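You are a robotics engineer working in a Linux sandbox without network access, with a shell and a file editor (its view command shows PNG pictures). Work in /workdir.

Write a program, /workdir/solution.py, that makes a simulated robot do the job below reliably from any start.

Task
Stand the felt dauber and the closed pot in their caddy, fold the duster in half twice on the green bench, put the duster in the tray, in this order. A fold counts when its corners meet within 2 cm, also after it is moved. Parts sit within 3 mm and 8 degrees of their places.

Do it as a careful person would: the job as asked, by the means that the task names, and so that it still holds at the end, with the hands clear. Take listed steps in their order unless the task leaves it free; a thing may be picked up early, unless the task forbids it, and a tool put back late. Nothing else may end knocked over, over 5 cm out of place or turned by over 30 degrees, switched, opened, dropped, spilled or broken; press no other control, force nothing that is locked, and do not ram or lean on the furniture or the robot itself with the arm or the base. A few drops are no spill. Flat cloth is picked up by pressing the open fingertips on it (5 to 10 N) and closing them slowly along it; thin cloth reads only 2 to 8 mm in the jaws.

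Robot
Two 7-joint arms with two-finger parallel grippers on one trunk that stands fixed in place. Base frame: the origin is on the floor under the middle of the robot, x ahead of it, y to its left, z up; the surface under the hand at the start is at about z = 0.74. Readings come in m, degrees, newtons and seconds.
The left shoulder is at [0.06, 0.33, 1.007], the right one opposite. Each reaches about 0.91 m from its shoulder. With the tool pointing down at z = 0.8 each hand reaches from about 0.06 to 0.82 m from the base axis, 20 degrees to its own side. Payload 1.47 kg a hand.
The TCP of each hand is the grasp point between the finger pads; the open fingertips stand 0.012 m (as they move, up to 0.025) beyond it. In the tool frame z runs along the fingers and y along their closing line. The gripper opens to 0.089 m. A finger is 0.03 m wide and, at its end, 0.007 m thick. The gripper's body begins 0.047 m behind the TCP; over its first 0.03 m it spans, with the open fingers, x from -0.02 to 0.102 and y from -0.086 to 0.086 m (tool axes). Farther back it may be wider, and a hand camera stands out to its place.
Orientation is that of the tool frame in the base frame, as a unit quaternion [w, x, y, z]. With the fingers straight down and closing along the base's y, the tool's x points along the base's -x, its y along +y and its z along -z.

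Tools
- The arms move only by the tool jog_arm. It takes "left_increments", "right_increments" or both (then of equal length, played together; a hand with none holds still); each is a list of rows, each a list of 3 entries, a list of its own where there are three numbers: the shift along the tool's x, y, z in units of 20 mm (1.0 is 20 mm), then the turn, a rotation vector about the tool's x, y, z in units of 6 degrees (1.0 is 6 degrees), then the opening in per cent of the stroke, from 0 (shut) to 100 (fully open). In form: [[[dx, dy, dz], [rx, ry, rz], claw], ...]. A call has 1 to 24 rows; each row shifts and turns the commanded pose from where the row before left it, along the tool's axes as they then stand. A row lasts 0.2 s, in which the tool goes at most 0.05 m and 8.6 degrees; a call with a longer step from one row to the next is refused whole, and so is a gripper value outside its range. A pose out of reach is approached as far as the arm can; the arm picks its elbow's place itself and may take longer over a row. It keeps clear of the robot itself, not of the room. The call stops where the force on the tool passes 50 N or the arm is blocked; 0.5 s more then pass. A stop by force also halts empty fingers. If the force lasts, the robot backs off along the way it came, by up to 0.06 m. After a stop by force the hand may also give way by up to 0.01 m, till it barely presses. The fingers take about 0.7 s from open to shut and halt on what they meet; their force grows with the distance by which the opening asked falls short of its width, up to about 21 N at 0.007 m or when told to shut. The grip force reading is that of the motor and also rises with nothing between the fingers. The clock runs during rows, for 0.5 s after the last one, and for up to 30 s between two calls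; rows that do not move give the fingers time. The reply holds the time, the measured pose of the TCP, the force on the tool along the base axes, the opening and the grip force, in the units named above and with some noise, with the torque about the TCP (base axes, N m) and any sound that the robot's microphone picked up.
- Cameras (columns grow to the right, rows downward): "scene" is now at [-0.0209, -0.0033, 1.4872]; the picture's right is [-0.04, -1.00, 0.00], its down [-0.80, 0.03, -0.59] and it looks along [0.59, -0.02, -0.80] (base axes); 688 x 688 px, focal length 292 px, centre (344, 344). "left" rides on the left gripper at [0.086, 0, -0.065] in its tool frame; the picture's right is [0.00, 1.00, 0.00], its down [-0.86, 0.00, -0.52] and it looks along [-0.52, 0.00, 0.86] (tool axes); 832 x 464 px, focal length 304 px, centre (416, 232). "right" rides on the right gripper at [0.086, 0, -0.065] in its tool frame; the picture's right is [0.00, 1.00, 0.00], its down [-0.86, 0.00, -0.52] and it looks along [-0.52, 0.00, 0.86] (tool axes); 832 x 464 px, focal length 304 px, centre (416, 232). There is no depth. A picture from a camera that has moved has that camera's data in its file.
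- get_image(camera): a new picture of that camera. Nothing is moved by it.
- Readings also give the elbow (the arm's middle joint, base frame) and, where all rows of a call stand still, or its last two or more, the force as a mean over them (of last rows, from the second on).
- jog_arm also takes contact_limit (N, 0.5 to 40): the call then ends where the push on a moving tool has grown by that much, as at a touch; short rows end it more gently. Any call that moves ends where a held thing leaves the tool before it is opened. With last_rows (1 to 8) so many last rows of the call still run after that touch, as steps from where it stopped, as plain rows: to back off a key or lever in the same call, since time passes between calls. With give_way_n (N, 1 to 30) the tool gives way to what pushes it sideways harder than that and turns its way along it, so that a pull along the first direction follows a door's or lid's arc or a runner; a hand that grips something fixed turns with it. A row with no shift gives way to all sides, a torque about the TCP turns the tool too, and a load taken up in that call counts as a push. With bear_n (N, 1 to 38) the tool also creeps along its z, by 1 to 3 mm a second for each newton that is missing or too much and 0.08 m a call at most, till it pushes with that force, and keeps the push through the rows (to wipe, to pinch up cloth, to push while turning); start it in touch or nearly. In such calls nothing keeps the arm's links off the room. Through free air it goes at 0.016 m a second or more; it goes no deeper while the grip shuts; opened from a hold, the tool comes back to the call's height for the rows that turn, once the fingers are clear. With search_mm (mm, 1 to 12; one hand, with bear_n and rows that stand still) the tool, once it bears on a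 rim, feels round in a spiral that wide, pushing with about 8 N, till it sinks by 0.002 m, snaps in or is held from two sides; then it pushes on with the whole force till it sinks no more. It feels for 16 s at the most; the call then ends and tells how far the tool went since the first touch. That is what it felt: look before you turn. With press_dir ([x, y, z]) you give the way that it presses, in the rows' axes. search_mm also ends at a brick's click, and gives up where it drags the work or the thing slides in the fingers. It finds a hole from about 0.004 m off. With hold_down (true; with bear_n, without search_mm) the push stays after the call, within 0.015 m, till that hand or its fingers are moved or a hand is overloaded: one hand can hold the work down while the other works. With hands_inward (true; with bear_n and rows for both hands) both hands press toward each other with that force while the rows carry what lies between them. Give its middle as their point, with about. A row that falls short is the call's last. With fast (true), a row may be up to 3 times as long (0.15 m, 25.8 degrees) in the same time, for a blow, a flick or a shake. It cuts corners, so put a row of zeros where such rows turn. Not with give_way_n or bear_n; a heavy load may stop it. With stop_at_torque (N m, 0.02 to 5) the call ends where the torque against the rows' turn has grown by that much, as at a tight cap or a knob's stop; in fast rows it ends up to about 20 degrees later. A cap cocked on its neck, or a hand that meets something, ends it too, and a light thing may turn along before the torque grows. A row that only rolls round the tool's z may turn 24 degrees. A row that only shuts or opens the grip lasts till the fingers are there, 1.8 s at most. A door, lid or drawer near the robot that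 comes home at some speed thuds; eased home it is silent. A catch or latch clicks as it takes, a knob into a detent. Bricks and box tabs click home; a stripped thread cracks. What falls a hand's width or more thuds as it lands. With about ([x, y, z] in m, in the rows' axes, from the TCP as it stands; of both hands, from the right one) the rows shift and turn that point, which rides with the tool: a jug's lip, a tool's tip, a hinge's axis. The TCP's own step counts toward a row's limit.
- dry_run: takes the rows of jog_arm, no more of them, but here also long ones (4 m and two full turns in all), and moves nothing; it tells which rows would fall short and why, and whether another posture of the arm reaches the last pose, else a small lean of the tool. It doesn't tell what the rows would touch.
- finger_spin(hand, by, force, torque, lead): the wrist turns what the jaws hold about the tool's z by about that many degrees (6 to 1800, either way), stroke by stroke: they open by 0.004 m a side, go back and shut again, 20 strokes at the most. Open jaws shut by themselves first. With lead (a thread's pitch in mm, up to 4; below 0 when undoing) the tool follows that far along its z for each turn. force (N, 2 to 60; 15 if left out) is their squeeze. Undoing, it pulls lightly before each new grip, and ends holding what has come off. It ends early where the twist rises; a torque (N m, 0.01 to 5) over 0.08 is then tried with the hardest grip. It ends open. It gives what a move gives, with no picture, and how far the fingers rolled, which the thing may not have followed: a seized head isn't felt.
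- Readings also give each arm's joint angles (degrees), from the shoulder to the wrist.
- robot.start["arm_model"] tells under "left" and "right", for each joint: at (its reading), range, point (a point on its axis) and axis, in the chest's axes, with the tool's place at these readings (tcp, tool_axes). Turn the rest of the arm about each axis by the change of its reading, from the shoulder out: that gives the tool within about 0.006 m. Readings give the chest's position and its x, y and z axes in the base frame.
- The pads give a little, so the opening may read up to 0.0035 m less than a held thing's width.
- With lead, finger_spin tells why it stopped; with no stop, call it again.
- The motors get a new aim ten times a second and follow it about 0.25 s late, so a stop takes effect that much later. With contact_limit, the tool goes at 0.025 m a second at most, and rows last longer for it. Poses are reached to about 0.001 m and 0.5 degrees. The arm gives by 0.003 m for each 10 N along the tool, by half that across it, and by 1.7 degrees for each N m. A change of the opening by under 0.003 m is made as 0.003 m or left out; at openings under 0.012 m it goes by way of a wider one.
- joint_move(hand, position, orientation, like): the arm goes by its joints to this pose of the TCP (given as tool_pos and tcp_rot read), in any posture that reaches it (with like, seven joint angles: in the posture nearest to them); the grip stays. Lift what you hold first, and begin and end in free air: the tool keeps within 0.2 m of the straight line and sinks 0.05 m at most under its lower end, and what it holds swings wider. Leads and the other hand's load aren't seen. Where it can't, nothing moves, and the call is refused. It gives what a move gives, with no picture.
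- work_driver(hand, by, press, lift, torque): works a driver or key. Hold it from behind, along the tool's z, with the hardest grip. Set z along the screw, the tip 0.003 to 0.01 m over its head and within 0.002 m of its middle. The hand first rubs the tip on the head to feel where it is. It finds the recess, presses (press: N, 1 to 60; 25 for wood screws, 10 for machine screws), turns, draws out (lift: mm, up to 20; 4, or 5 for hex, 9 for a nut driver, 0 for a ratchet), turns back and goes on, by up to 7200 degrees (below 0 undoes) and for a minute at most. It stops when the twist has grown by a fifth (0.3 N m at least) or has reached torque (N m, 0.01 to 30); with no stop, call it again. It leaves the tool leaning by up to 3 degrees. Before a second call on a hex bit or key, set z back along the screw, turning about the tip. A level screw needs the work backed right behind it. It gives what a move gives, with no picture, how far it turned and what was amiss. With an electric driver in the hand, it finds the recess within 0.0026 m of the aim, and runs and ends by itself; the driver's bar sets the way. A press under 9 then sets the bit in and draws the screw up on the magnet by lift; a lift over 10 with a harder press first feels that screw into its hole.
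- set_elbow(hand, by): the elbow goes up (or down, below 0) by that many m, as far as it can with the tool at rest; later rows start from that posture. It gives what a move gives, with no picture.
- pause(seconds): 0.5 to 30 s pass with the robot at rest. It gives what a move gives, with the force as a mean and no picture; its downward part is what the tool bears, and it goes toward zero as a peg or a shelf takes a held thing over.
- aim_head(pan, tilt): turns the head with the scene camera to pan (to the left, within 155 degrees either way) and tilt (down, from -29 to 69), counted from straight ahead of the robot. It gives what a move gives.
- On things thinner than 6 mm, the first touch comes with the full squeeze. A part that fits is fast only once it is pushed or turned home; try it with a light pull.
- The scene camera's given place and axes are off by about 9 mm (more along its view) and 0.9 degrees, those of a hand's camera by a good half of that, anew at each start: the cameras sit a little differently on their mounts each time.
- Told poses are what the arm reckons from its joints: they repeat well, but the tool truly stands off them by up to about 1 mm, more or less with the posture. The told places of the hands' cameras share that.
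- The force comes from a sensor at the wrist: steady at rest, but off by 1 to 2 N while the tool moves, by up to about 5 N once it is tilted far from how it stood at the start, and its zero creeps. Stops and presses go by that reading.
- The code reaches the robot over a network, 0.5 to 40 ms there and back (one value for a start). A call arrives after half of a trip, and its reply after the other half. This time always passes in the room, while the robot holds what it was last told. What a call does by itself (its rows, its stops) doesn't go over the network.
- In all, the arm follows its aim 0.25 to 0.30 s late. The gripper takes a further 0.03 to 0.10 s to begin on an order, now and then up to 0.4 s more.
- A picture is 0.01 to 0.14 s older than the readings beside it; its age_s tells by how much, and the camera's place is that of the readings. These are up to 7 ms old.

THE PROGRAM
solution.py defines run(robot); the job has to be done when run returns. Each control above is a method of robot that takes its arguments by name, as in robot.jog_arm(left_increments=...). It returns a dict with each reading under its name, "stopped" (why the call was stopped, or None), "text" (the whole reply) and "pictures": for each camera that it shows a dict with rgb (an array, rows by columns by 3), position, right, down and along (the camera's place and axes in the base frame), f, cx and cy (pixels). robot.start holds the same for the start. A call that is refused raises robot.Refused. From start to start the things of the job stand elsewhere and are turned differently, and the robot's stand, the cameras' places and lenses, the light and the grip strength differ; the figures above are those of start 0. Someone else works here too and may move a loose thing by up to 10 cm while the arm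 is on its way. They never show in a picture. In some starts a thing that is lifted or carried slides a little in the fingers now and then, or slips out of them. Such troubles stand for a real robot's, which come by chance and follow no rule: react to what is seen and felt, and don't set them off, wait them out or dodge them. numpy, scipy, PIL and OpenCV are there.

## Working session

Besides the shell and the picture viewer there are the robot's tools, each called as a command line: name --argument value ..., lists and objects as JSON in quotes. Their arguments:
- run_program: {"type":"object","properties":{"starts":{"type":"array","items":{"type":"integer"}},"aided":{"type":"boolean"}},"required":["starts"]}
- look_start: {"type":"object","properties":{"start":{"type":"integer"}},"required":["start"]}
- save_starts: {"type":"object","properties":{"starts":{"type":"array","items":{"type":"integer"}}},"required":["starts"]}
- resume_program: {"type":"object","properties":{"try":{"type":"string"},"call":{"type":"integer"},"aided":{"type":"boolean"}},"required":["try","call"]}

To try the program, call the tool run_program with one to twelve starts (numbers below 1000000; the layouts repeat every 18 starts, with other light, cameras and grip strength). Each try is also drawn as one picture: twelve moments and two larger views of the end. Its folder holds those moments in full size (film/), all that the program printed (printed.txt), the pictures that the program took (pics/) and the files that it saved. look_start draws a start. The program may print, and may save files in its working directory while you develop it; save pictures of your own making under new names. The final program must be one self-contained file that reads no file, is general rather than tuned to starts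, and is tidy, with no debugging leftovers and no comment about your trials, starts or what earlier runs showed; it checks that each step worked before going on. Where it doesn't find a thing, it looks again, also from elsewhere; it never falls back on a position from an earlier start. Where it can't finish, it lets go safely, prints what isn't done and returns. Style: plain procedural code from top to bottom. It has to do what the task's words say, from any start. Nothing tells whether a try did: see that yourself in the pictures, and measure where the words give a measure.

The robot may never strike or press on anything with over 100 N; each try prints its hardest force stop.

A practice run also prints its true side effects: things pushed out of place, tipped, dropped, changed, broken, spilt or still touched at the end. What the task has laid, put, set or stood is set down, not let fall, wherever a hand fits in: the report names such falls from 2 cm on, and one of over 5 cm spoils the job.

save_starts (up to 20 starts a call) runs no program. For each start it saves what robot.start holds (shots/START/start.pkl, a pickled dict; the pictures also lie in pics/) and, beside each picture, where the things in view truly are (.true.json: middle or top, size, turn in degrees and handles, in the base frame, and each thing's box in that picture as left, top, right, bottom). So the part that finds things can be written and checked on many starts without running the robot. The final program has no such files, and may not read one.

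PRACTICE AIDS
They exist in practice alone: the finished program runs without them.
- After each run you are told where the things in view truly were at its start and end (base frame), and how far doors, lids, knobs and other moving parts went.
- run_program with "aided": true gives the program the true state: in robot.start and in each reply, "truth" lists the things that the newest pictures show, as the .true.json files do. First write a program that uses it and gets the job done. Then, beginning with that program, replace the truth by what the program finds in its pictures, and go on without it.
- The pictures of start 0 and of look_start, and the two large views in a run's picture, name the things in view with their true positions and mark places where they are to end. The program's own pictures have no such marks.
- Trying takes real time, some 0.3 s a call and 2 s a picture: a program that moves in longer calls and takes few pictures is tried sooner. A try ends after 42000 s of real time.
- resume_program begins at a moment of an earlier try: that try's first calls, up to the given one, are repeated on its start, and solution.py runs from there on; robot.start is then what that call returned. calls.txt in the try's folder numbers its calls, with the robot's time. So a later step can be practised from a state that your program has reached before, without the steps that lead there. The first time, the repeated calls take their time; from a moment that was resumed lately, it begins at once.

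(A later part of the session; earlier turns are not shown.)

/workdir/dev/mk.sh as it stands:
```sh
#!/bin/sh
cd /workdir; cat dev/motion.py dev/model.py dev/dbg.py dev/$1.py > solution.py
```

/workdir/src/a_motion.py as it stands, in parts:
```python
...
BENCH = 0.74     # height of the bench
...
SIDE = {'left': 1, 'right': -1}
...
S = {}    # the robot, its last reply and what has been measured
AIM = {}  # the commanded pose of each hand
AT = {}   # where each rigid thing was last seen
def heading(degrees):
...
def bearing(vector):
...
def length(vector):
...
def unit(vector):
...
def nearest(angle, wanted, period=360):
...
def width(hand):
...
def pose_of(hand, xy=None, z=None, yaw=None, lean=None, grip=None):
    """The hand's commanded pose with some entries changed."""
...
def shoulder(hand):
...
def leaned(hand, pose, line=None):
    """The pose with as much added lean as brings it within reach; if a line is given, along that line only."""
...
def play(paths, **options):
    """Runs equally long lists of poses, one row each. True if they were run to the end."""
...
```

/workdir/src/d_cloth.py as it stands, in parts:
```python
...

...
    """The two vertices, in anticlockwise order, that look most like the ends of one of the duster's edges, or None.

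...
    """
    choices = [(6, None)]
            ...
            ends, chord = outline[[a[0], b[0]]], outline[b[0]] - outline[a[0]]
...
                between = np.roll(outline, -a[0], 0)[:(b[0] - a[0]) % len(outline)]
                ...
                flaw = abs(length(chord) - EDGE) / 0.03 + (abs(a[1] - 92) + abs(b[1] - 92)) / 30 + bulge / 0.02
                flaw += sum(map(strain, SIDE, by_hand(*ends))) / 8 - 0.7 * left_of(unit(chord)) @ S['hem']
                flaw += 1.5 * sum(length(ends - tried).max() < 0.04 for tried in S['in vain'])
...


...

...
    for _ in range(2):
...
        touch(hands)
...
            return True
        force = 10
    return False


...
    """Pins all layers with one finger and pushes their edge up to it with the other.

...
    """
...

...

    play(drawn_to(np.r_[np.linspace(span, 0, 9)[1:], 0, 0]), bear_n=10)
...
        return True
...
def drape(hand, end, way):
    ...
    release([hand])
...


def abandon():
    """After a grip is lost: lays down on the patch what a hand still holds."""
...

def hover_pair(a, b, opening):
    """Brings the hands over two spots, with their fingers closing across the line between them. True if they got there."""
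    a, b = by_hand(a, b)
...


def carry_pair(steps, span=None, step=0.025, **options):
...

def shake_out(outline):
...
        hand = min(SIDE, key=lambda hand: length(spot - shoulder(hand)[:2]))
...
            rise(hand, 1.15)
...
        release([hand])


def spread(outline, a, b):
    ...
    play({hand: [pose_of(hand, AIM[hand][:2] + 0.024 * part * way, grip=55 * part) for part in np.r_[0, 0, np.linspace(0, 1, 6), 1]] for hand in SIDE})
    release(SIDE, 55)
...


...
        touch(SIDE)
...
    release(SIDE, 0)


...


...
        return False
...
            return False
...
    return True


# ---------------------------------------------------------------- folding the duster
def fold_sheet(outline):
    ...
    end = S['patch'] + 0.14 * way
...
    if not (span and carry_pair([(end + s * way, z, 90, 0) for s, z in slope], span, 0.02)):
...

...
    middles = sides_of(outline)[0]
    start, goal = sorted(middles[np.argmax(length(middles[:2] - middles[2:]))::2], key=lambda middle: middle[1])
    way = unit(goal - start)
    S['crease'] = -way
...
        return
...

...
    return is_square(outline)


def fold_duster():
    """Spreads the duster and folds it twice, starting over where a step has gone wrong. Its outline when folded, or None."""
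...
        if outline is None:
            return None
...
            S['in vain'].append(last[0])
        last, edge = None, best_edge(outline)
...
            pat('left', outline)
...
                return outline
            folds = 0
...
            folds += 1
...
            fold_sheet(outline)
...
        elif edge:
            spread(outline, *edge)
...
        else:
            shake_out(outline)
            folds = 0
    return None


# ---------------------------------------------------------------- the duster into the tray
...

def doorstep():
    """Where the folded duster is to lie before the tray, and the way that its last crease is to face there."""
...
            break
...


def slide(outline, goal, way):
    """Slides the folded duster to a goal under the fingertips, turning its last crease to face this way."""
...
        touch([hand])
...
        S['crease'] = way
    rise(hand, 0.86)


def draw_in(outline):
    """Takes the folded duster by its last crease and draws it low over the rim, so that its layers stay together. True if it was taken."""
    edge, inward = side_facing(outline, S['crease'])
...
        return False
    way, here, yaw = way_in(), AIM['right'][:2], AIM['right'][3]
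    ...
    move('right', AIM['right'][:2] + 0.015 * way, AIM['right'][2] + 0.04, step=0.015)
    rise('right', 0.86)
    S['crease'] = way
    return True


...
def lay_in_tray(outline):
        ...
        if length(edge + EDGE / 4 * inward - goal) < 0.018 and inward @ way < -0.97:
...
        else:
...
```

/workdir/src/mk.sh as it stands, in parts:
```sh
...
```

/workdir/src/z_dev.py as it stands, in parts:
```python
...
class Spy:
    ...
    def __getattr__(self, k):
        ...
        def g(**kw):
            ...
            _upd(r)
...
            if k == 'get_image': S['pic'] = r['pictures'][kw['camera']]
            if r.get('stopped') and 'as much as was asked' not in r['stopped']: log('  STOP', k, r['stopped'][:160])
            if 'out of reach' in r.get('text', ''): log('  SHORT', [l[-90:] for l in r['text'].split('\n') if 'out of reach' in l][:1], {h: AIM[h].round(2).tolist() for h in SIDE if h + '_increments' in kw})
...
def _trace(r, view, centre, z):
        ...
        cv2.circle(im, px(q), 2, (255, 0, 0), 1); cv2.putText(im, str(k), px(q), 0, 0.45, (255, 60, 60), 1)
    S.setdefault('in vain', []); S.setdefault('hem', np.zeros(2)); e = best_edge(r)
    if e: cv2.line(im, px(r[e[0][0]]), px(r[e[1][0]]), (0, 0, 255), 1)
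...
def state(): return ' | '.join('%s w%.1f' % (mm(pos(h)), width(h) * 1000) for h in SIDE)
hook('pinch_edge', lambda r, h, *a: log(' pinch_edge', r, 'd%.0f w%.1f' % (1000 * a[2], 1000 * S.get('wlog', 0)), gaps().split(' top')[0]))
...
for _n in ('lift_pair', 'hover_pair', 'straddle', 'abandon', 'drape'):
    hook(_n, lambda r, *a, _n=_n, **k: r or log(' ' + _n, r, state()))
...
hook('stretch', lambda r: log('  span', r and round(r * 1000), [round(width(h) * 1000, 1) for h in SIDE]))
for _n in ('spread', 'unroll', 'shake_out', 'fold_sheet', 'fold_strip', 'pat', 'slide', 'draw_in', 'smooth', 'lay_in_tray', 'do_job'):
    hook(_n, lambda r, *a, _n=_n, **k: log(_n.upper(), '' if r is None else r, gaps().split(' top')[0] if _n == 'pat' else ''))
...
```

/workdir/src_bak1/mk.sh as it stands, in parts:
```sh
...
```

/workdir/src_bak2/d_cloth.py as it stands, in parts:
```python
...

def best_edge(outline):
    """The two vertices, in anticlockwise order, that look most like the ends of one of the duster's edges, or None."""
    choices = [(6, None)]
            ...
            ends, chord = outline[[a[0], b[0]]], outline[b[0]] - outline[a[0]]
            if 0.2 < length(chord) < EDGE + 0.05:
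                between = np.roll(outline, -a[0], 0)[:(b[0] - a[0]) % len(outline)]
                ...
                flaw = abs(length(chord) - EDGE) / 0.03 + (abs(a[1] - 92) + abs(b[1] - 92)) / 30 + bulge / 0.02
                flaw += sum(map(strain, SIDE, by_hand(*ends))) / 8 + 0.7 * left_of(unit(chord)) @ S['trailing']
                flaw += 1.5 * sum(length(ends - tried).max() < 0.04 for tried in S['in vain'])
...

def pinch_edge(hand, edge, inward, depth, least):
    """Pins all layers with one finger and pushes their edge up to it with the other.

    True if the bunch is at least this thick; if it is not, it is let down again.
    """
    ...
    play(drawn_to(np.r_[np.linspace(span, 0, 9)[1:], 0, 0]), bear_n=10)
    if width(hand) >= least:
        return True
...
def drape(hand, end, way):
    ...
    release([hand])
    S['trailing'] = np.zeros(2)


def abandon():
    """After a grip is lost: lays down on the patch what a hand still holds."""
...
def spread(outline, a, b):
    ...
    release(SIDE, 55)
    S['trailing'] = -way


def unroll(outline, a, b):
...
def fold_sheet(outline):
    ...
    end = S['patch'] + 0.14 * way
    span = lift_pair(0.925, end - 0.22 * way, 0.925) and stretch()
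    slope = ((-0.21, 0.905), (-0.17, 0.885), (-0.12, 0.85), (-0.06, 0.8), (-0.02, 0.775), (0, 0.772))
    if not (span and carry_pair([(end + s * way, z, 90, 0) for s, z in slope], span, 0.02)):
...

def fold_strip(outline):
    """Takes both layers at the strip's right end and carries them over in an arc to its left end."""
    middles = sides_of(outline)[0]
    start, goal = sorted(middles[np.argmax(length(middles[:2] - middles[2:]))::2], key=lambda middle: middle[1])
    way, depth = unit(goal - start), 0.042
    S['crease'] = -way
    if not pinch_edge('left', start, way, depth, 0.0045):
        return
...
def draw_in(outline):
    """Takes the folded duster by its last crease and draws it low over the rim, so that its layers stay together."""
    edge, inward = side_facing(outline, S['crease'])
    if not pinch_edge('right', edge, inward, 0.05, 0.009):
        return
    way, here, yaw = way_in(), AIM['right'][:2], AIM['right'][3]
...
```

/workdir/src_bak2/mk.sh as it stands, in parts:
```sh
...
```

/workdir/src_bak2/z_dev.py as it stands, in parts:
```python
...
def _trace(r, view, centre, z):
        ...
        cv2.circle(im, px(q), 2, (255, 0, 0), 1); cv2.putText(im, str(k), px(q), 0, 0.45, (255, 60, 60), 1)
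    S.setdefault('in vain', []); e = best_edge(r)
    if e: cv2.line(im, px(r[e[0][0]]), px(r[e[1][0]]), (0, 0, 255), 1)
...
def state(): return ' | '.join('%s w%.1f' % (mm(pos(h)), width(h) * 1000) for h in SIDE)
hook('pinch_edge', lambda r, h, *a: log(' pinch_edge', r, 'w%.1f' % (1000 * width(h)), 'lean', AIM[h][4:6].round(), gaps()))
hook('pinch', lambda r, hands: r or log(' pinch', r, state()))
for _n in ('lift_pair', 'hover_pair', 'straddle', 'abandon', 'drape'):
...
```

```bash
cd /workdir; cp -r src src_bak2; cd src; python3 - <<'E'
import re
s=open('d_cloth.py').read()
def rep(a,b):
    global s
    assert s.count(a)==1,a
    s=s.replace(a,b)
def func(name,new):
    global s
    m=re.search(r'^def %s\(.*?(?=^def |^# ---|\Z)'%name,s,re.S|re.M); s=s[:m.start()]+new.strip('\n')+'\n\n\n'+s[m.end():]
rep('''def best_edge(outline):
    """The two vertices, in anticlockwise order, that look most like the ends of one of the duster's edges, or None."""''',
'''def best_edge(outline, inward=None):
    """The two vertices, in anticlockwise order, that look most like the ends of one of the duster's edges, or None.

    If a direction is given, the duster has to lie on that side of the edge.
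    """''')
rep("if 0.2 < length(chord) < EDGE + 0.05:","if 0.2 < length(chord) < EDGE + 0.05 and (inward is None or left_of(unit(chord)) @ inward > 0.8):")
rep("+ 0.7 * left_of(unit(chord)) @ S['trailing']","- 0.7 * left_of(unit(chord)) @ S['hem']")
rep("    S['trailing'] = np.zeros(2)\n\n\ndef abandon","    S['hem'] = np.zeros(2)\n\n\ndef abandon")
rep("    release(SIDE, 55)\n    S['trailing'] = -way","    release(SIDE, 55)\n    S['hem'] = way")
func('pinch','''
def pinch(hands, force=8):
    """Presses the open fingertips on the cloth and closes them along it, again where they stay empty. True if each hand has it."""
    start = {hand: pose_of(hand, z=BENCH + 0.055) for hand in hands}
    for _ in range(2):
        travel({hand: [pose_of(hand, z=BENCH + 0.055), start[hand]] for hand in hands})
        touch(hands)
        play({hand: [pose_of(hand, grip=AIM[hand][6] * part) for part in np.r_[1, 1, 1, np.linspace(1, 0, 8), 0, 0]] for hand in hands}, bear_n=force)
        hands = [hand for hand in hands if not has_cloth(hand)]
        if not hands:
            return True
        force = 10
    return False
''')
rep('''def pinch_edge(hand, edge, inward, depth, least):''','''def pinch_edge(hand, edge, inward, depth, least, most):''')
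rep("True if the bunch is at least this thick; if it is not, it is let down again.","True if the bunch's thickness lies between least and most; if it does not, it is let down again.")
rep("if width(hand) >= least:","if least <= width(hand) <= most:")
func('hover_pair','''
def hover_pair(a, b, opening):
    """Brings the hands over two spots, with their fingers closing across the line between them. True if they got there."""
    a, b = by_hand(a, b)
    turn, leans = nearest(bearing(a - b), 60), []
    for hand, spot in zip(SIDE, (a, b)):
        lean = leaned(hand, pose_of(hand, spot, 0.85, 0, (0, 0)), heading(turn))[4:6]
        leans.append(lean if length(lean) < 20 else (0, 0))
    return (hover('left', a, 0.85, turn + 180, opening, leans[0]) and hover('right', b - [0, 0.15], 0.85, turn - 180, opening)
            and hover('right', b, 0.85, AIM['right'][3], lean=leans[1]))
''')
func('shake_out','''
def shake_out(outline):
    """Lifts the duster by a single layer, so that it falls open, and lays it on the patch."""
    points = sorted(vertices(outline), key=lambda v: v[1])
    spots = [outline[i] + (0.03 if angle < 70 else 0.055) * halving for i, angle, halving in points]
    spots = sorted([spot for spot in spots if not cramped(spot)] or [outline.mean(0)],
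                   key=lambda spot: sum(length(spot - tried).min() < 0.03 for tried in S['in vain']))[:3]
    for spot in spots:
        S['in vain'].append(np.array([spot]))
        hand = min(SIDE, key=lambda hand: length(spot - shoulder(hand)[:2]))
        if straddle(hand, spot, left_of(unit(spot - shoulder(hand)[:2])), 0.04) and pinch([hand], 6) and (width(hand) < 0.005 or spot is spots[-1]):
            rise(hand, 1.15)
            return drape(hand, S['patch'] - [0.11, 0], heading(180))
        release([hand])
''')
func('unroll','''
def drag(middle, inward):
    """Slides the duster by one edge to the end of the patch."""
    if hover_pair(middle - 0.11 * left_of(inward), middle + 0.11 * left_of(inward), 0):
        touch(SIDE)
        carry_pair([(middle, None, pair_turn(), 0)] * 2 + [(drag_end(middle, inward), None, 90, 0)], step=0.018, bear_n=3)
    release(SIDE, 0)


def drag_end(middle, inward):
    return np.array([np.clip(middle[0] - 0.13 * np.sign(inward[0]), max(S['corner'][0] + 0.04, 0.31), 0.755), S['patch'][1]])


def unroll(outline):
    """Slides the duster away from the hem that laying it down has tucked under, or first back to make room. False if it cannot."""
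    edge = best_edge(outline, S['hem'])
    if edge is None:
        return False
    a, b = outline[[edge[0][0], edge[1][0]]]
    inward = left_of(unit(b - a))
    middle = (a + b) / 2 + 0.04 * inward
    if (middle - drag_end(middle, inward)) @ inward < 0.06:
        if sides_of(outline)[1] > 0.03:
            return False
        middle, inward = side_facing(outline, S['hem'])
        middle = middle + 0.015 * inward
    drag(middle, inward)
    return True
''')
rep('''    span = lift_pair(0.925, end - 0.22 * way, 0.925) and stretch()
    slope = ((-0.21, 0.905), (-0.17, 0.885), (-0.12, 0.85), (-0.06, 0.8), (-0.02, 0.775), (0, 0.772))''',
'''    span = lift_pair(0.925, end - 0.28 * way, 0.925) and stretch()
    slope = ((-0.27, 0.905), (-0.17, 0.88), (-0.12, 0.85), (-0.06, 0.8), (-0.02, 0.775), (0, 0.772))''')
rep("            break\n    S['trailing'] = -way\n","            break\n    S['hem'] = np.zeros(2)\n")
rep('''def fold_strip(outline):
    """Takes both layers at the strip's right end and carries them over in an arc to its left end."""''','''def fold_strip(outline, depth):
    """Takes both layers this deep at the strip's right end and carries them over in an arc to its left end."""''')
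rep("way, depth = unit(goal - start), 0.042","way = unit(goal - start)")
rep("if not pinch_edge('left', start, way, depth, 0.0045):","if not pinch_edge('left', start, way, depth, 0.0055, 0.0092):")
func('fold_duster','''
def fold_duster():
    """Spreads the duster and folds it twice, starting over where a step has gone wrong. Its outline when folded, or None."""
    folds, S['hem'], S['in vain'], last, drags = 0, np.zeros(2), [], None, 0
    for _ in range(40):
        outline = see_duster(S['patch'] + [-0.06, 0.08], 0.97) if folds >= 2 else see_duster(S['patch'])
        if outline is None:
            return None
        cover = area(outline) / EDGE ** 2
        if last and (cover < min(last[1] + 0.1, 0.75) or abs(cover - last[1]) < 0.005):
            S['in vain'].append(last[0])
        last, edge = None, best_edge(outline)
        if folds >= 2 and is_square(outline):
            pat('left', outline)
            outline = see_duster(outline.mean(0), 0.97)
            if is_neat(outline):
                return outline
            folds = 0
        elif 0 < folds < 5 and lies_as(outline, EDGE, EDGE / 2, 0.01):
            fold_strip(outline, (0.042, 0.046, 0.038, 0.042)[folds - 1])
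            folds += 1
        elif lies_as(outline, EDGE, EDGE, 0.011) and cover > (0.96 if drags else 0.985):
            fold_sheet(outline)
            folds, drags = 1, 0
        elif S['hem'].any() and drags < 5 and cover > 0.74 and unroll(outline):
            folds, drags = 0, drags + 1
        elif edge:
            spread(outline, *edge)
            folds, drags, last = 0, 0, (outline[[edge[0][0], edge[1][0]]], cover)
        else:
            shake_out(outline)
            folds = 0
    return None
''')
rep("def fold_duster():",'''def is_neat(outline):
    return is_square(outline)


def fold_duster():''')
func('doorstep','''
def doorstep():
    """Where the folded duster is to lie before the tray, and the way that its last crease is to face there."""
    wall = AT['tray'][:2] - 0.11 * way_in()
    for more in range(0, 31, 5):
        way = heading(bearing(way_in()) + more)
        goal = wall - (0.12 + 0.08 * abs(way @ left_of(way_in()))) * way
        if strain('right', wall - 0.09 * way, left_of(way)) < 16 and min(strain(hand, goal) for hand in SIDE) < 6:
            break
    return goal, way
''')
func('slide','''
def slide(outline, goal, way):
    """Slides the folded duster to a goal under the fingertips, turning its last crease to face this way."""
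    middle, turn = sides_of(outline)[0].mean(0), nearest(bearing(way) - bearing(-side_facing(outline, S['crease'])[1]), 0)
    hand = min(SIDE, key=lambda hand: strain(hand, middle) + strain(hand, goal))
    if straddle(hand, middle, heading(bearing(goal - shoulder(hand)[:2]) + 90 - turn), 0.05):
        touch([hand])
        travel({hand: [AIM[hand]] * 2 + [leaned(hand, pose_of(hand, goal, yaw=AIM[hand][3] + turn, lean=(0, 0)))]}, 0.018, bear_n=5)
        S['crease'] = way
    rise(hand, 0.86)
''')
rep('''so that its layers stay together."""
    edge, inward = side_facing(outline, S['crease'])
    if not pinch_edge('right', edge, inward, 0.05, 0.009):
        return''','''so that its layers stay together. True if it was taken."""
    edge, inward = side_facing(outline, S['crease'])
    if not pinch_edge('right', edge, inward, 0.05, 0.004, 0.02):
        return False''')
rep("    rise('right', 0.86)\n    S['crease'] = way\n","    rise('right', 0.86)\n    S['crease'] = way\n    return True\n")
rep('''            draw_in(outline)
            outline = see_both(AT['tray'][:2])''','''            outline = see_both(AT['tray'][:2] if draw_in(outline) else goal)''')
open('d_cloth.py','w').write(s.rstrip('\n')+'\n')
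z=open('z_dev.py').read()
z=z.replace("S.setdefault('in vain', []); e","S.setdefault('in vain', []); S.setdefault('hem', np.zeros(2)); e")
z=z.replace("            _upd(r)\n","            _upd(r)\n            if kw.get('bear_n') == 10 and len(kw.get('left_increments') or kw['right_increments']) == 10: S['wlog'] = min(r['left_grip_width'], r['right_grip_width'])\n")
z=z.replace("'w%.1f' % (1000 * width(h)), 'lean', AIM[h][4:6].round(), gaps()))","'d%.0f w%.1f' % (1000 * a[2], 1000 * S.get('wlog', 0)), gaps().split(' top')[0]))")
z=z.replace("hook('pinch', lambda r, hands: r or log(' pinch', r, state()))","hook('pinch', lambda r, hands, *a: (r and len(hands) == 2) or log(' pinch', r, [round(1000 * width(h), 1) for h in hands]))")
open('z_dev.py','w').write(z)
E
cat > ../dev/b1.py <<'E'
def truegap():
    C = np.array(TRUE['duster']['own_corners']); return max(length(a - b) for a in C for b in C)
def is_neat(outline): return is_square(outline) and truegap() < 0.024
class Over(Exception): pass
_sd = see_duster
def see_duster(*a):
    if S['reply']['time'] > 620: raise Over
    return _sd(*a)
def stow(name): return True
_dj = do_job
def do_job():
    try: return _dj()
    except Over: return 'time'
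E
sh mk.sh ../dev/b1.py; grep -n trailing *.py
```

```text
(no output)
```

```bash
cd /workdir/src; sed -i '/^def stow/d; s/> 620/> 680/' ../dev/b1.py; sh mk.sh ../dev/b1.py; grep -c "def is_neat" ../solution.py
```

```text
2
```

run_program --starts '[37,38,39,40,41,42,43,44,45,46,47,54]' --aided true

```text
start 37: the program ran to its end; ended at 727 s after 362 calls; force stops 0; side effects: none; picture: runs/063_start37/film.png
truly, at the start (base frame, m): caddy middle [0.397, -0.249, 0.748], turned -96.0 degrees; turned pot middle [0.304, -0.088, 0.759], turned -106.0 degrees; turned lid middle [0.295, -0.236, 0.756], turned -151.0 degrees; felt dauber middle [0.398, -0.358, 0.767], turned 32.0 degrees; duster middle [0.403, 0.031, 0.756], its own corners [[0.436, 0.053, 0.741], [0.491, -0.007, 0.764], [0.294, -0.011, 0.741], [0.383, 0.107, 0.741]], 26% lying open; green bench top [0.59, -0.37, 0.74], turned 180.0 degrees; tray top [0.581, -0.246, 0.745], turned -82.0 degrees; maple pillar middle [0.362, -0.423, 0.822], turned -90.0 degrees; maple pillar middle [0.362, -0.471, 0.822], turned -90.0 degrees; maple pillar middle [0.362, -0.519, 0.822], turned -90.0 degrees; maple pillar middle [0.362, -0.567, 0.822], turned -90.0 degrees; red candle middle [0.308, -0.423, 0.78], turned -90.0 degrees; red candle middle [0.308, -0.471, 0.78], turned -90.0 degrees; vane wheel middle [0.528, -0.48, 0.763], turned -90.0 degrees; red candle middle [0.308, -0.519, 0.78], turned -90.0 degrees; pillar rack middle [0.335, -0.495, 0.752], turned -90.0 degrees
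truly, at the end (base frame, m): caddy middle [0.396, -0.25, 0.748], turned -95.0 degrees; turned pot middle [0.399, -0.222, 0.763], turned -105.0 degrees; turned lid middle [0.399, -0.222, 0.79], turned -150.0 degrees; felt dauber middle [0.393, -0.293, 0.771], turned 33.0 degrees; duster middle [0.356, 0.084, 0.745], its own corners [[0.269, 0.224, 0.748], [0.507, 0.055, 0.741], [0.269, -0.083, 0.741], [0.267, 0.202, 0.741]], 51% lying open; green bench top [0.59, -0.37, 0.74], turned 180.0 degrees; tray top [0.581, -0.246, 0.745], turned -82.0 degrees; maple pillar middle [0.362, -0.567, 0.822], turned -90.0 degrees; maple pillar middle [0.362, -0.519, 0.822], turned -90.0 degrees; maple pillar middle [0.362, -0.471, 0.822], turned -90.0 degrees; maple pillar middle [0.362, -0.423, 0.822], turned -90.0 degrees; red candle middle [0.308, -0.567, 0.78], turned -90.0 degrees; red candle middle [0.308, -0.519, 0.78], turned -90.0 degrees; postal carton back wall middle [0.43, 0.6, 0.751], turned to 178.0 degrees (shut 90.0, open 0.0); turned tree middle [0.308, -0.646, 0.783], turned -90.0 degrees; red candle middle [0.308, -0.471, 0.78], turned -90.0 degrees
truly, parts that move: postal carton back wall turns from 90 (shut) to 0 (open) degrees: 178 at the start, 178 to 178 on the way, 178 at the end; postal carton back bottom flap turns from 90 (shut) to 0 (open) degrees: 0 at the start, 0 to 0 on the way, 0 at the end; postal carton back top flap turns from 90 (shut) to 0 (open) degrees: 0 at the start, 0 to 0 on the way, 0 at the end; postal carton front bottom flap turns from 90 (shut) to 0 (open) degrees: 0 at the start, 0 to 0 on the way, 0 at the end; postal carton left wall turns from 90 (shut) to 0 (open) degrees: 2 at the start, 2 to 2 on the way, 2 at the end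; postal carton left bottom flap turns from 90 (shut) to 0 (open) degrees: 0 at the start, 0 to 0 on the way, 0 at the end; postal carton left top flap turns from 90 (shut) to 0 (open) degrees: 0 at the start, 0 to 0 on the way, 0 at the end
Not done: time.

start 38: the program ran to its end; ended at 710 s after 358 calls; force stops 0; side effects: none; picture: runs/063_start38/film.png
truly, at the start (base frame, m): caddy middle [0.46, -0.245, 0.748], turned -75.0 degrees; turned pot middle [0.45, -0.071, 0.759], turned 76.0 degrees; turned lid middle [0.348, -0.209, 0.756], turned -109.0 degrees; felt dauber middle [0.335, -0.069, 0.767], turned -178.0 degrees; duster middle [0.507, 0.125, 0.756], its own corners [[0.525, 0.175, 0.741], [0.609, 0.163, 0.755], [0.42, 0.036, 0.741], [0.459, 0.19, 0.741]], 27% lying open; green bench top [0.64, -0.32, 0.74], turned 180.0 degrees; tray top [0.649, -0.207, 0.745], turned -81.0 degrees; maple pillar middle [0.412, -0.373, 0.822], turned -90.0 degrees; maple pillar middle [0.412, -0.421, 0.822], turned -90.0 degrees; red candle middle [0.358, -0.373, 0.78], turned -90.0 degrees; maple pillar middle [0.412, -0.469, 0.822], turned -90.0 degrees; red candle middle [0.358, -0.421, 0.78], turned -90.0 degrees; red candle middle [0.358, -0.469, 0.78], turned -90.0 degrees; maple pillar middle [0.412, -0.517, 0.822], turned -90.0 degrees; pillar rack middle [0.385, -0.445, 0.752], turned -90.0 degrees; tray middle [0.649, -0.207, 0.755], turned -81.0 degrees
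truly, at the end (base frame, m): caddy middle [0.461, -0.245, 0.748], turned -74.0 degrees; turned pot middle [0.455, -0.218, 0.763], turned 78.0 degrees; turned lid middle [0.455, -0.218, 0.79], turned -108.0 degrees; felt dauber middle [0.472, -0.286, 0.771], turned -178.0 degrees; duster middle [0.673, 0.111, 0.746], its own corners [[0.655, -0.043, 0.743], [0.638, 0.268, 0.755], [0.579, 0.255, 0.742], [0.612, -0.046, 0.741]], 46% lying open; green bench top [0.64, -0.32, 0.74], turned 180.0 degrees; tray top [0.649, -0.207, 0.745], turned -81.0 degrees; maple pillar middle [0.412, -0.517, 0.822], turned -90.0 degrees; maple pillar middle [0.412, -0.469, 0.822], turned -90.0 degrees; maple pillar middle [0.412, -0.421, 0.822], turned -90.0 degrees; turned tree middle [0.358, -0.596, 0.783], turned -90.0 degrees; red candle middle [0.358, -0.517, 0.78], turned -90.0 degrees; turned tree middle [0.358, -0.643, 0.783], turned -90.0 degrees; red candle middle [0.358, -0.469, 0.78], turned -90.0 degrees; maple pillar middle [0.412, -0.373, 0.822], turned -90.0 degrees; fan shaft middle [0.358, -0.784, 0.825], turned -90.0 degrees
truly, parts that move: postal carton back bottom flap turns from 90 (shut) to 0 (open) degrees: 0 at the start, 0 to 0 on the way, 0 at the end; postal carton right wall turns from 90 (shut) to 0 (open) degrees: 2 at the start, 2 to 2 on the way, 2 at the end; postal carton back wall turns from 90 (shut) to 0 (open) degrees: 178 at the start, 178 to 178 on the way, 178 at the end; postal carton back top flap turns from 90 (shut) to 0 (open) degrees: 0 at the start, 0 to 0 on the way, 0 at the end; postal carton front bottom flap turns from 90 (shut) to 0 (open) degrees: 0 at the start, 0 to 0 on the way, 0 at the end; postal carton left bottom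 flap turns from 90 (shut) to 0 (open) degrees: 0 at the start, 0 to 0 on the way, 0 at the end; postal carton left wall turns from 90 (shut) to 0 (open) degrees: 2 at the start, 2 to 2 on the way, 2 at the end; postal carton left top flap turns from 90 (shut) to 0 (open) degrees: 0 at the start, 0 to 0 on the way, 0 at the end
Not done: time.

start 39: the program ran to its end; ended at 705 s after 343 calls; force stops 0; side effects: none; picture: runs/063_start39/film.png
truly, at the start (base frame, m): caddy middle [0.4, -0.1, 0.748], turned -90.0 degrees; turned pot middle [0.301, -0.05, 0.759], turned 38.0 degrees; turned lid middle [0.372, 0.063, 0.756], turned -110.0 degrees; felt dauber middle [0.384, -0.203, 0.767], turned 22.0 degrees; duster middle [0.463, 0.233, 0.756], its own corners [[0.508, 0.251, 0.741], [0.549, 0.168, 0.761], [0.335, 0.225, 0.741], [0.469, 0.322, 0.741]], 29% lying open; green bench top [0.59, -0.22, 0.74], turned 180.0 degrees; tray top [0.589, -0.086, 0.745], turned -80.0 degrees; maple pillar middle [0.362, -0.273, 0.822], turned -90.0 degrees; maple pillar middle [0.362, -0.321, 0.822], turned -90.0 degrees; maple pillar middle [0.362, -0.369, 0.822], turned -90.0 degrees; red candle middle [0.308, -0.273, 0.78], turned -90.0 degrees; red candle middle [0.308, -0.321, 0.78], turned -90.0 degrees; maple pillar middle [0.362, -0.417, 0.822], turned -90.0 degrees; vane wheel middle [0.528, -0.33, 0.763], turned -90.0 degrees; red tape gun middle [0.454, 0.55, 0.769], turned 0.0 degrees; red candle middle [0.308, -0.369, 0.78], turned -90.0 degrees
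truly, at the end (base frame, m): caddy middle [0.4, -0.1, 0.748], turned -90.0 degrees; turned pot middle [0.401, -0.072, 0.763], turned 40.0 degrees; turned lid middle [0.401, -0.072, 0.79], turned -109.0 degrees; felt dauber middle [0.401, -0.143, 0.771], turned 22.0 degrees; duster middle [0.541, 0.23, 0.742], its own corners [[0.387, 0.08, 0.748], [0.695, 0.078, 0.747], [0.694, 0.386, 0.742], [0.404, 0.383, 0.741]], 97% lying open; green bench top [0.59, -0.22, 0.74], turned 180.0 degrees; tray top [0.589, -0.086, 0.745], turned -80.0 degrees; fan shaft middle [0.308, -0.684, 0.825], turned -90.0 degrees; maple pillar middle [0.362, -0.417, 0.822], turned -90.0 degrees; red tape gun middle [0.454, 0.55, 0.769], turned 0.0 degrees; turned tree middle [0.308, -0.543, 0.783], turned -90.0 degrees; turned tree middle [0.308, -0.59, 0.783], turned -90.0 degrees; turned tree middle [0.308, -0.496, 0.783], turned -90.0 degrees; turned tree middle [0.308, -0.637, 0.783], turned -90.0 degrees; maple pillar middle [0.362, -0.369, 0.822], turned -90.0 degrees; pyramid base middle [0.495, -0.54, 0.755], turned -90.0 degrees
truly, parts that move: postal carton back wall turns from 90 (shut) to 0 (open) degrees: 178 at the start, 178 to 178 on the way, 178 at the end; postal carton back bottom flap turns from 90 (shut) to 0 (open) degrees: 0 at the start, 0 to 0 on the way, 0 at the end; postal carton back top flap turns from 90 (shut) to 0 (open) degrees: 0 at the start, 0 to 0 on the way, 0 at the end
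Not done: time.

start 40: the program ran to its end; ended at 706 s after 376 calls; force stops 0; side effects: none; picture: runs/063_start40/film.png
truly, at the start (base frame, m): caddy middle [0.517, -0.281, 0.748], turned -90.0 degrees; turned pot middle [0.507, -0.072, 0.759], turned 168.0 degrees; turned lid middle [0.422, -0.22, 0.756], turned -19.0 degrees; felt dauber middle [0.38, -0.343, 0.767], turned 67.0 degrees; duster middle [0.518, 0.072, 0.76], its own corners [[0.546, 0.123, 0.741], [0.608, 0.043, 0.754], [0.413, 0.011, 0.741], [0.496, 0.153, 0.742]], 26% lying open; green bench top [0.69, -0.37, 0.74], turned 180.0 degrees; tray top [0.699, -0.223, 0.745], turned -75.0 degrees; maple pillar middle [0.462, -0.423, 0.822], turned -90.0 degrees; maple pillar middle [0.462, -0.471, 0.822], turned -90.0 degrees; red candle middle [0.408, -0.423, 0.78], turned -90.0 degrees; red candle middle [0.408, -0.471, 0.78], turned -90.0 degrees; maple pillar middle [0.462, -0.519, 0.822], turned -90.0 degrees; pillar rack middle [0.435, -0.495, 0.752], turned -90.0 degrees; red candle middle [0.408, -0.519, 0.78], turned -90.0 degrees; maple pillar middle [0.462, -0.567, 0.822], turned -90.0 degrees; tray middle [0.699, -0.223, 0.755], turned -75.0 degrees
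truly, at the end (base frame, m): caddy middle [0.519, -0.281, 0.748], turned -90.0 degrees; turned pot middle [0.519, -0.252, 0.763], turned 78.0 degrees; turned lid middle [0.518, -0.252, 0.79], turned -18.0 degrees; felt dauber middle [0.518, -0.324, 0.771], turned 67.0 degrees; duster middle [0.604, 0.077, 0.741], its own corners [[0.751, 0.245, 0.741], [0.749, -0.049, 0.773], [0.455, -0.088, 0.741], [0.439, 0.219, 0.741]], 98% lying open; green bench top [0.69, -0.37, 0.74], turned 180.0 degrees; tray top [0.699, -0.223, 0.745], turned -75.0 degrees; maple pillar middle [0.462, -0.567, 0.822], turned -90.0 degrees; maple pillar middle [0.462, -0.519, 0.822], turned -90.0 degrees; maple pillar middle [0.462, -0.471, 0.822], turned -90.0 degrees; maple pillar middle [0.462, -0.423, 0.822], turned -90.0 degrees; red candle middle [0.408, -0.567, 0.78], turned -90.0 degrees; red candle middle [0.408, -0.519, 0.78], turned -90.0 degrees; turned tree middle [0.408, -0.646, 0.783], turned -90.0 degrees; red candle middle [0.408, -0.471, 0.78], turned -90.0 degrees; turned tree middle [0.408, -0.693, 0.783], turned -90.0 degrees
truly, parts that move: postal carton back bottom flap turns from 90 (shut) to 0 (open) degrees: 0 at the start, 0 to 0 on the way, 0 at the end; postal carton right bottom flap turns from 90 (shut) to 0 (open) degrees: -0 at the start, -0 to -0 on the way, -0 at the end; postal carton back wall turns from 90 (shut) to 0 (open) degrees: 178 at the start, 178 to 178 on the way, 178 at the end; postal carton back top flap turns from 90 (shut) to 0 (open) degrees: 0 at the start, 0 to 0 on the way, 0 at the end; postal carton front bottom flap turns from 90 (shut) to 0 (open) degrees: 0 at the start, 0 to 0 on the way, 0 at the end; postal carton left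 bottom flap turns from 90 (shut) to 0 (open) degrees: 0 at the start, 0 to 0 on the way, 0 at the end; postal carton left wall turns from 90 (shut) to 0 (open) degrees: 2 at the start, 2 to 2 on the way, 2 at the end
Not done: time.

start 41: the program ran to its end; ended at 465 s after 260 calls; force stops 0; side effects: none; picture: runs/063_start41/film.png
truly, at the start (base frame, m): caddy middle [0.511, -0.266, 0.748], turned -82.0 degrees; turned pot middle [0.378, -0.12, 0.759], turned 31.0 degrees; turned lid middle [0.373, -0.261, 0.756], turned -38.0 degrees; felt dauber middle [0.516, -0.116, 0.767], turned -38.0 degrees; duster middle [0.598, 0.041, 0.76], its own corners [[0.625, 0.08, 0.742], [0.69, 0.018, 0.755], [0.502, -0.021, 0.741], [0.567, 0.115, 0.742]], 26% lying open; green bench top [0.69, -0.37, 0.74], turned 180.0 degrees; tray top [0.707, -0.244, 0.745], turned -70.0 degrees; maple pillar middle [0.462, -0.423, 0.822], turned -90.0 degrees; maple pillar middle [0.462, -0.471, 0.822], turned -90.0 degrees; red candle middle [0.408, -0.423, 0.78], turned -90.0 degrees; maple pillar middle [0.462, -0.519, 0.822], turned -90.0 degrees; red candle middle [0.408, -0.471, 0.78], turned -90.0 degrees; red candle middle [0.408, -0.519, 0.78], turned -90.0 degrees; maple pillar middle [0.462, -0.567, 0.822], turned -90.0 degrees; pillar rack middle [0.435, -0.495, 0.752], turned -90.0 degrees; red candle middle [0.408, -0.567, 0.78], turned -90.0 degrees
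truly, at the end (base frame, m): caddy middle [0.511, -0.266, 0.748], turned -82.0 degrees; turned pot middle [0.508, -0.238, 0.763], turned 31.0 degrees; turned lid middle [0.508, -0.237, 0.79], turned -38.0 degrees; felt dauber middle [0.517, -0.308, 0.771], turned -38.0 degrees; duster middle [0.7, -0.225, 0.749], its own corners [[0.743, -0.128, 0.746], [0.738, -0.136, 0.749], [0.738, -0.135, 0.748], [0.746, -0.131, 0.747]], 26% lying open; green bench top [0.69, -0.37, 0.74], turned 180.0 degrees; tray top [0.707, -0.244, 0.745], turned -70.0 degrees; maple pillar middle [0.462, -0.567, 0.822], turned -90.0 degrees; maple pillar middle [0.462, -0.519, 0.822], turned -90.0 degrees; maple pillar middle [0.462, -0.471, 0.822], turned -90.0 degrees; maple pillar middle [0.462, -0.423, 0.822], turned -90.0 degrees; red candle middle [0.408, -0.567, 0.78], turned -90.0 degrees; red candle middle [0.408, -0.519, 0.78], turned -90.0 degrees; turned tree middle [0.408, -0.646, 0.783], turned -90.0 degrees; red candle middle [0.408, -0.471, 0.78], turned -90.0 degrees; turned tree middle [0.408, -0.693, 0.783], turned -90.0 degrees
truly, parts that move: postal carton back bottom flap turns from 90 (shut) to 0 (open) degrees: 0 at the start, 0 to 0 on the way, 0 at the end; postal carton right bottom flap turns from 90 (shut) to 0 (open) degrees: -0 at the start, -0 to -0 on the way, -0 at the end; postal carton back wall turns from 90 (shut) to 0 (open) degrees: 178 at the start, 178 to 178 on the way, 178 at the end; postal carton back top flap turns from 90 (shut) to 0 (open) degrees: 0 at the start, 0 to 0 on the way, 0 at the end; postal carton front bottom flap turns from 90 (shut) to 0 (open) degrees: 0 at the start, 0 to 0 on the way, 0 at the end; postal carton left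 bottom flap turns from 90 (shut) to 0 (open) degrees: 0 at the start, 0 to 0 on the way, 0 at the end; postal carton left wall turns from 90 (shut) to 0 (open) degrees: 2 at the start, 2 to 2 on the way, 2 at the end
Done.

start 42: the program ran to its end; ended at 725 s after 364 calls; force stops 0; side effects: none; picture: runs/063_start42/film.png
truly, at the start (base frame, m): caddy middle [0.502, -0.127, 0.748], turned -113.0 degrees; turned pot middle [0.394, -0.167, 0.759], turned 98.0 degrees; turned lid middle [0.402, -0.294, 0.756], turned -164.0 degrees; felt dauber middle [0.409, -0.109, 0.767], turned 7.0 degrees; duster middle [0.532, 0.132, 0.764], its own corners [[0.552, 0.165, 0.74], [0.623, 0.13, 0.757], [0.443, 0.057, 0.742], [0.479, 0.193, 0.741]], 25% lying open; green bench top [0.69, -0.32, 0.74], turned 180.0 degrees; tray top [0.704, -0.176, 0.745], turned -94.0 degrees; maple pillar middle [0.462, -0.373, 0.822], turned -90.0 degrees; maple pillar middle [0.462, -0.421, 0.822], turned -90.0 degrees; red candle middle [0.408, -0.373, 0.78], turned -90.0 degrees; red candle middle [0.408, -0.421, 0.78], turned -90.0 degrees; maple pillar middle [0.462, -0.469, 0.822], turned -90.0 degrees; red candle middle [0.408, -0.469, 0.78], turned -90.0 degrees; pillar rack middle [0.435, -0.445, 0.752], turned -90.0 degrees; maple pillar middle [0.462, -0.517, 0.822], turned -90.0 degrees; red tape gun middle [0.554, 0.45, 0.769], turned 0.0 degrees
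truly, at the end (base frame, m): caddy middle [0.503, -0.126, 0.748], turned -113.0 degrees; turned pot middle [0.514, -0.099, 0.763], turned 100.0 degrees; turned lid middle [0.514, -0.099, 0.79], turned -164.0 degrees; felt dauber middle [0.486, -0.165, 0.771], turned 7.0 degrees; duster middle [0.532, 0.135, 0.742], its own corners [[0.684, 0.292, 0.741], [0.683, -0.009, 0.75], [0.384, 0.004, 0.741], [0.387, 0.27, 0.741]], 92% lying open; green bench top [0.69, -0.32, 0.74], turned 180.0 degrees; tray top [0.704, -0.176, 0.745], turned -94.0 degrees; maple pillar middle [0.462, -0.517, 0.822], turned -90.0 degrees; maple pillar middle [0.462, -0.469, 0.822], turned -90.0 degrees; maple pillar middle [0.462, -0.421, 0.822], turned -90.0 degrees; turned tree middle [0.408, -0.596, 0.783], turned -90.0 degrees; red candle middle [0.408, -0.517, 0.78], turned -90.0 degrees; turned tree middle [0.408, -0.643, 0.783], turned -90.0 degrees; red candle middle [0.408, -0.469, 0.78], turned -90.0 degrees; fan shaft middle [0.408, -0.784, 0.825], turned -90.0 degrees; maple pillar middle [0.462, -0.373, 0.822], turned -90.0 degrees
truly, parts that move: postal carton right bottom flap turns from 90 (shut) to 0 (open) degrees: -0 at the start, -0 to -0 on the way, -0 at the end; postal carton back bottom flap turns from 90 (shut) to 0 (open) degrees: 0 at the start, 0 to 0 on the way, 0 at the end; postal carton right wall turns from 90 (shut) to 0 (open) degrees: 2 at the start, 2 to 2 on the way, 2 at the end; postal carton back wall turns from 90 (shut) to 0 (open) degrees: 178 at the start, 178 to 178 on the way, 178 at the end; postal carton back top flap turns from 90 (shut) to 0 (open) degrees: 0 at the start, 0 to 0 on the way, 0 at the end; postal carton front bottom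 flap turns from 90 (shut) to 0 (open) degrees: 0 at the start, 0 to 0 on the way, 0 at the end; postal carton left bottom flap turns from 90 (shut) to 0 (open) degrees: 0 at the start, 0 to 0 on the way, 0 at the end; postal carton left wall turns from 90 (shut) to 0 (open) degrees: 2 at the start, 2 to 2 on the way, 2 at the end
Not done: time.

start 43: the program ran to its end; ended at 717 s after 384 calls; force stops 0; side effects: none; picture: runs/063_start43/film.png
truly, at the start (base frame, m): caddy middle [0.339, -0.058, 0.748], turned 94.0 degrees; turned pot middle [0.253, -0.005, 0.759], turned 162.0 degrees; turned lid middle [0.343, -0.228, 0.756], turned 124.0 degrees; felt dauber middle [0.246, -0.236, 0.767], turned 8.0 degrees; duster middle [0.428, 0.191, 0.76], its own corners [[0.462, 0.236, 0.741], [0.516, 0.152, 0.756], [0.332, 0.146, 0.741], [0.406, 0.27, 0.742]], 26% lying open; green bench top [0.54, -0.27, 0.74], turned 180.0 degrees; tray top [0.563, -0.161, 0.745], turned -93.0 degrees; tray middle [0.563, -0.161, 0.755], turned -93.0 degrees; vane wheel middle [0.478, -0.38, 0.763], turned -90.0 degrees; maple pillar middle [0.312, -0.323, 0.822], turned -90.0 degrees; maple pillar middle [0.312, -0.371, 0.822], turned -90.0 degrees; maple pillar middle [0.312, -0.419, 0.822], turned -90.0 degrees; red candle middle [0.258, -0.323, 0.78], turned -90.0 degrees; maple pillar middle [0.312, -0.467, 0.822], turned -90.0 degrees; red candle middle [0.258, -0.371, 0.78], turned -90.0 degrees; pillar rack middle [0.285, -0.395, 0.752], turned -90.0 degrees
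truly, at the end (base frame, m): caddy middle [0.339, -0.058, 0.748], turned 94.0 degrees; turned pot middle [0.341, -0.085, 0.763], turned 162.0 degrees; turned lid middle [0.341, -0.085, 0.79], turned 124.0 degrees; felt dauber middle [0.336, -0.015, 0.771], turned 10.0 degrees; duster middle [0.461, 0.189, 0.741], its own corners [[0.307, 0.349, 0.745], [0.307, 0.038, 0.743], [0.614, 0.034, 0.741], [0.622, 0.34, 0.741]], 99% lying open; green bench top [0.54, -0.27, 0.74], turned 180.0 degrees; tray top [0.563, -0.161, 0.745], turned -93.0 degrees; maple pillar middle [0.312, -0.467, 0.822], turned -90.0 degrees; red tape gun middle [0.404, 0.5, 0.769], turned 0.0 degrees; maple pillar middle [0.312, -0.419, 0.822], turned -90.0 degrees; pyramid base middle [0.445, -0.59, 0.755], turned -90.0 degrees; fan shaft middle [0.258, -0.734, 0.825], turned -90.0 degrees; turned tree middle [0.258, -0.546, 0.783], turned -90.0 degrees; turned tree middle [0.258, -0.593, 0.783], turned -90.0 degrees; maple pillar middle [0.312, -0.371, 0.822], turned -90.0 degrees; turned tree middle [0.258, -0.64, 0.783], turned -90.0 degrees
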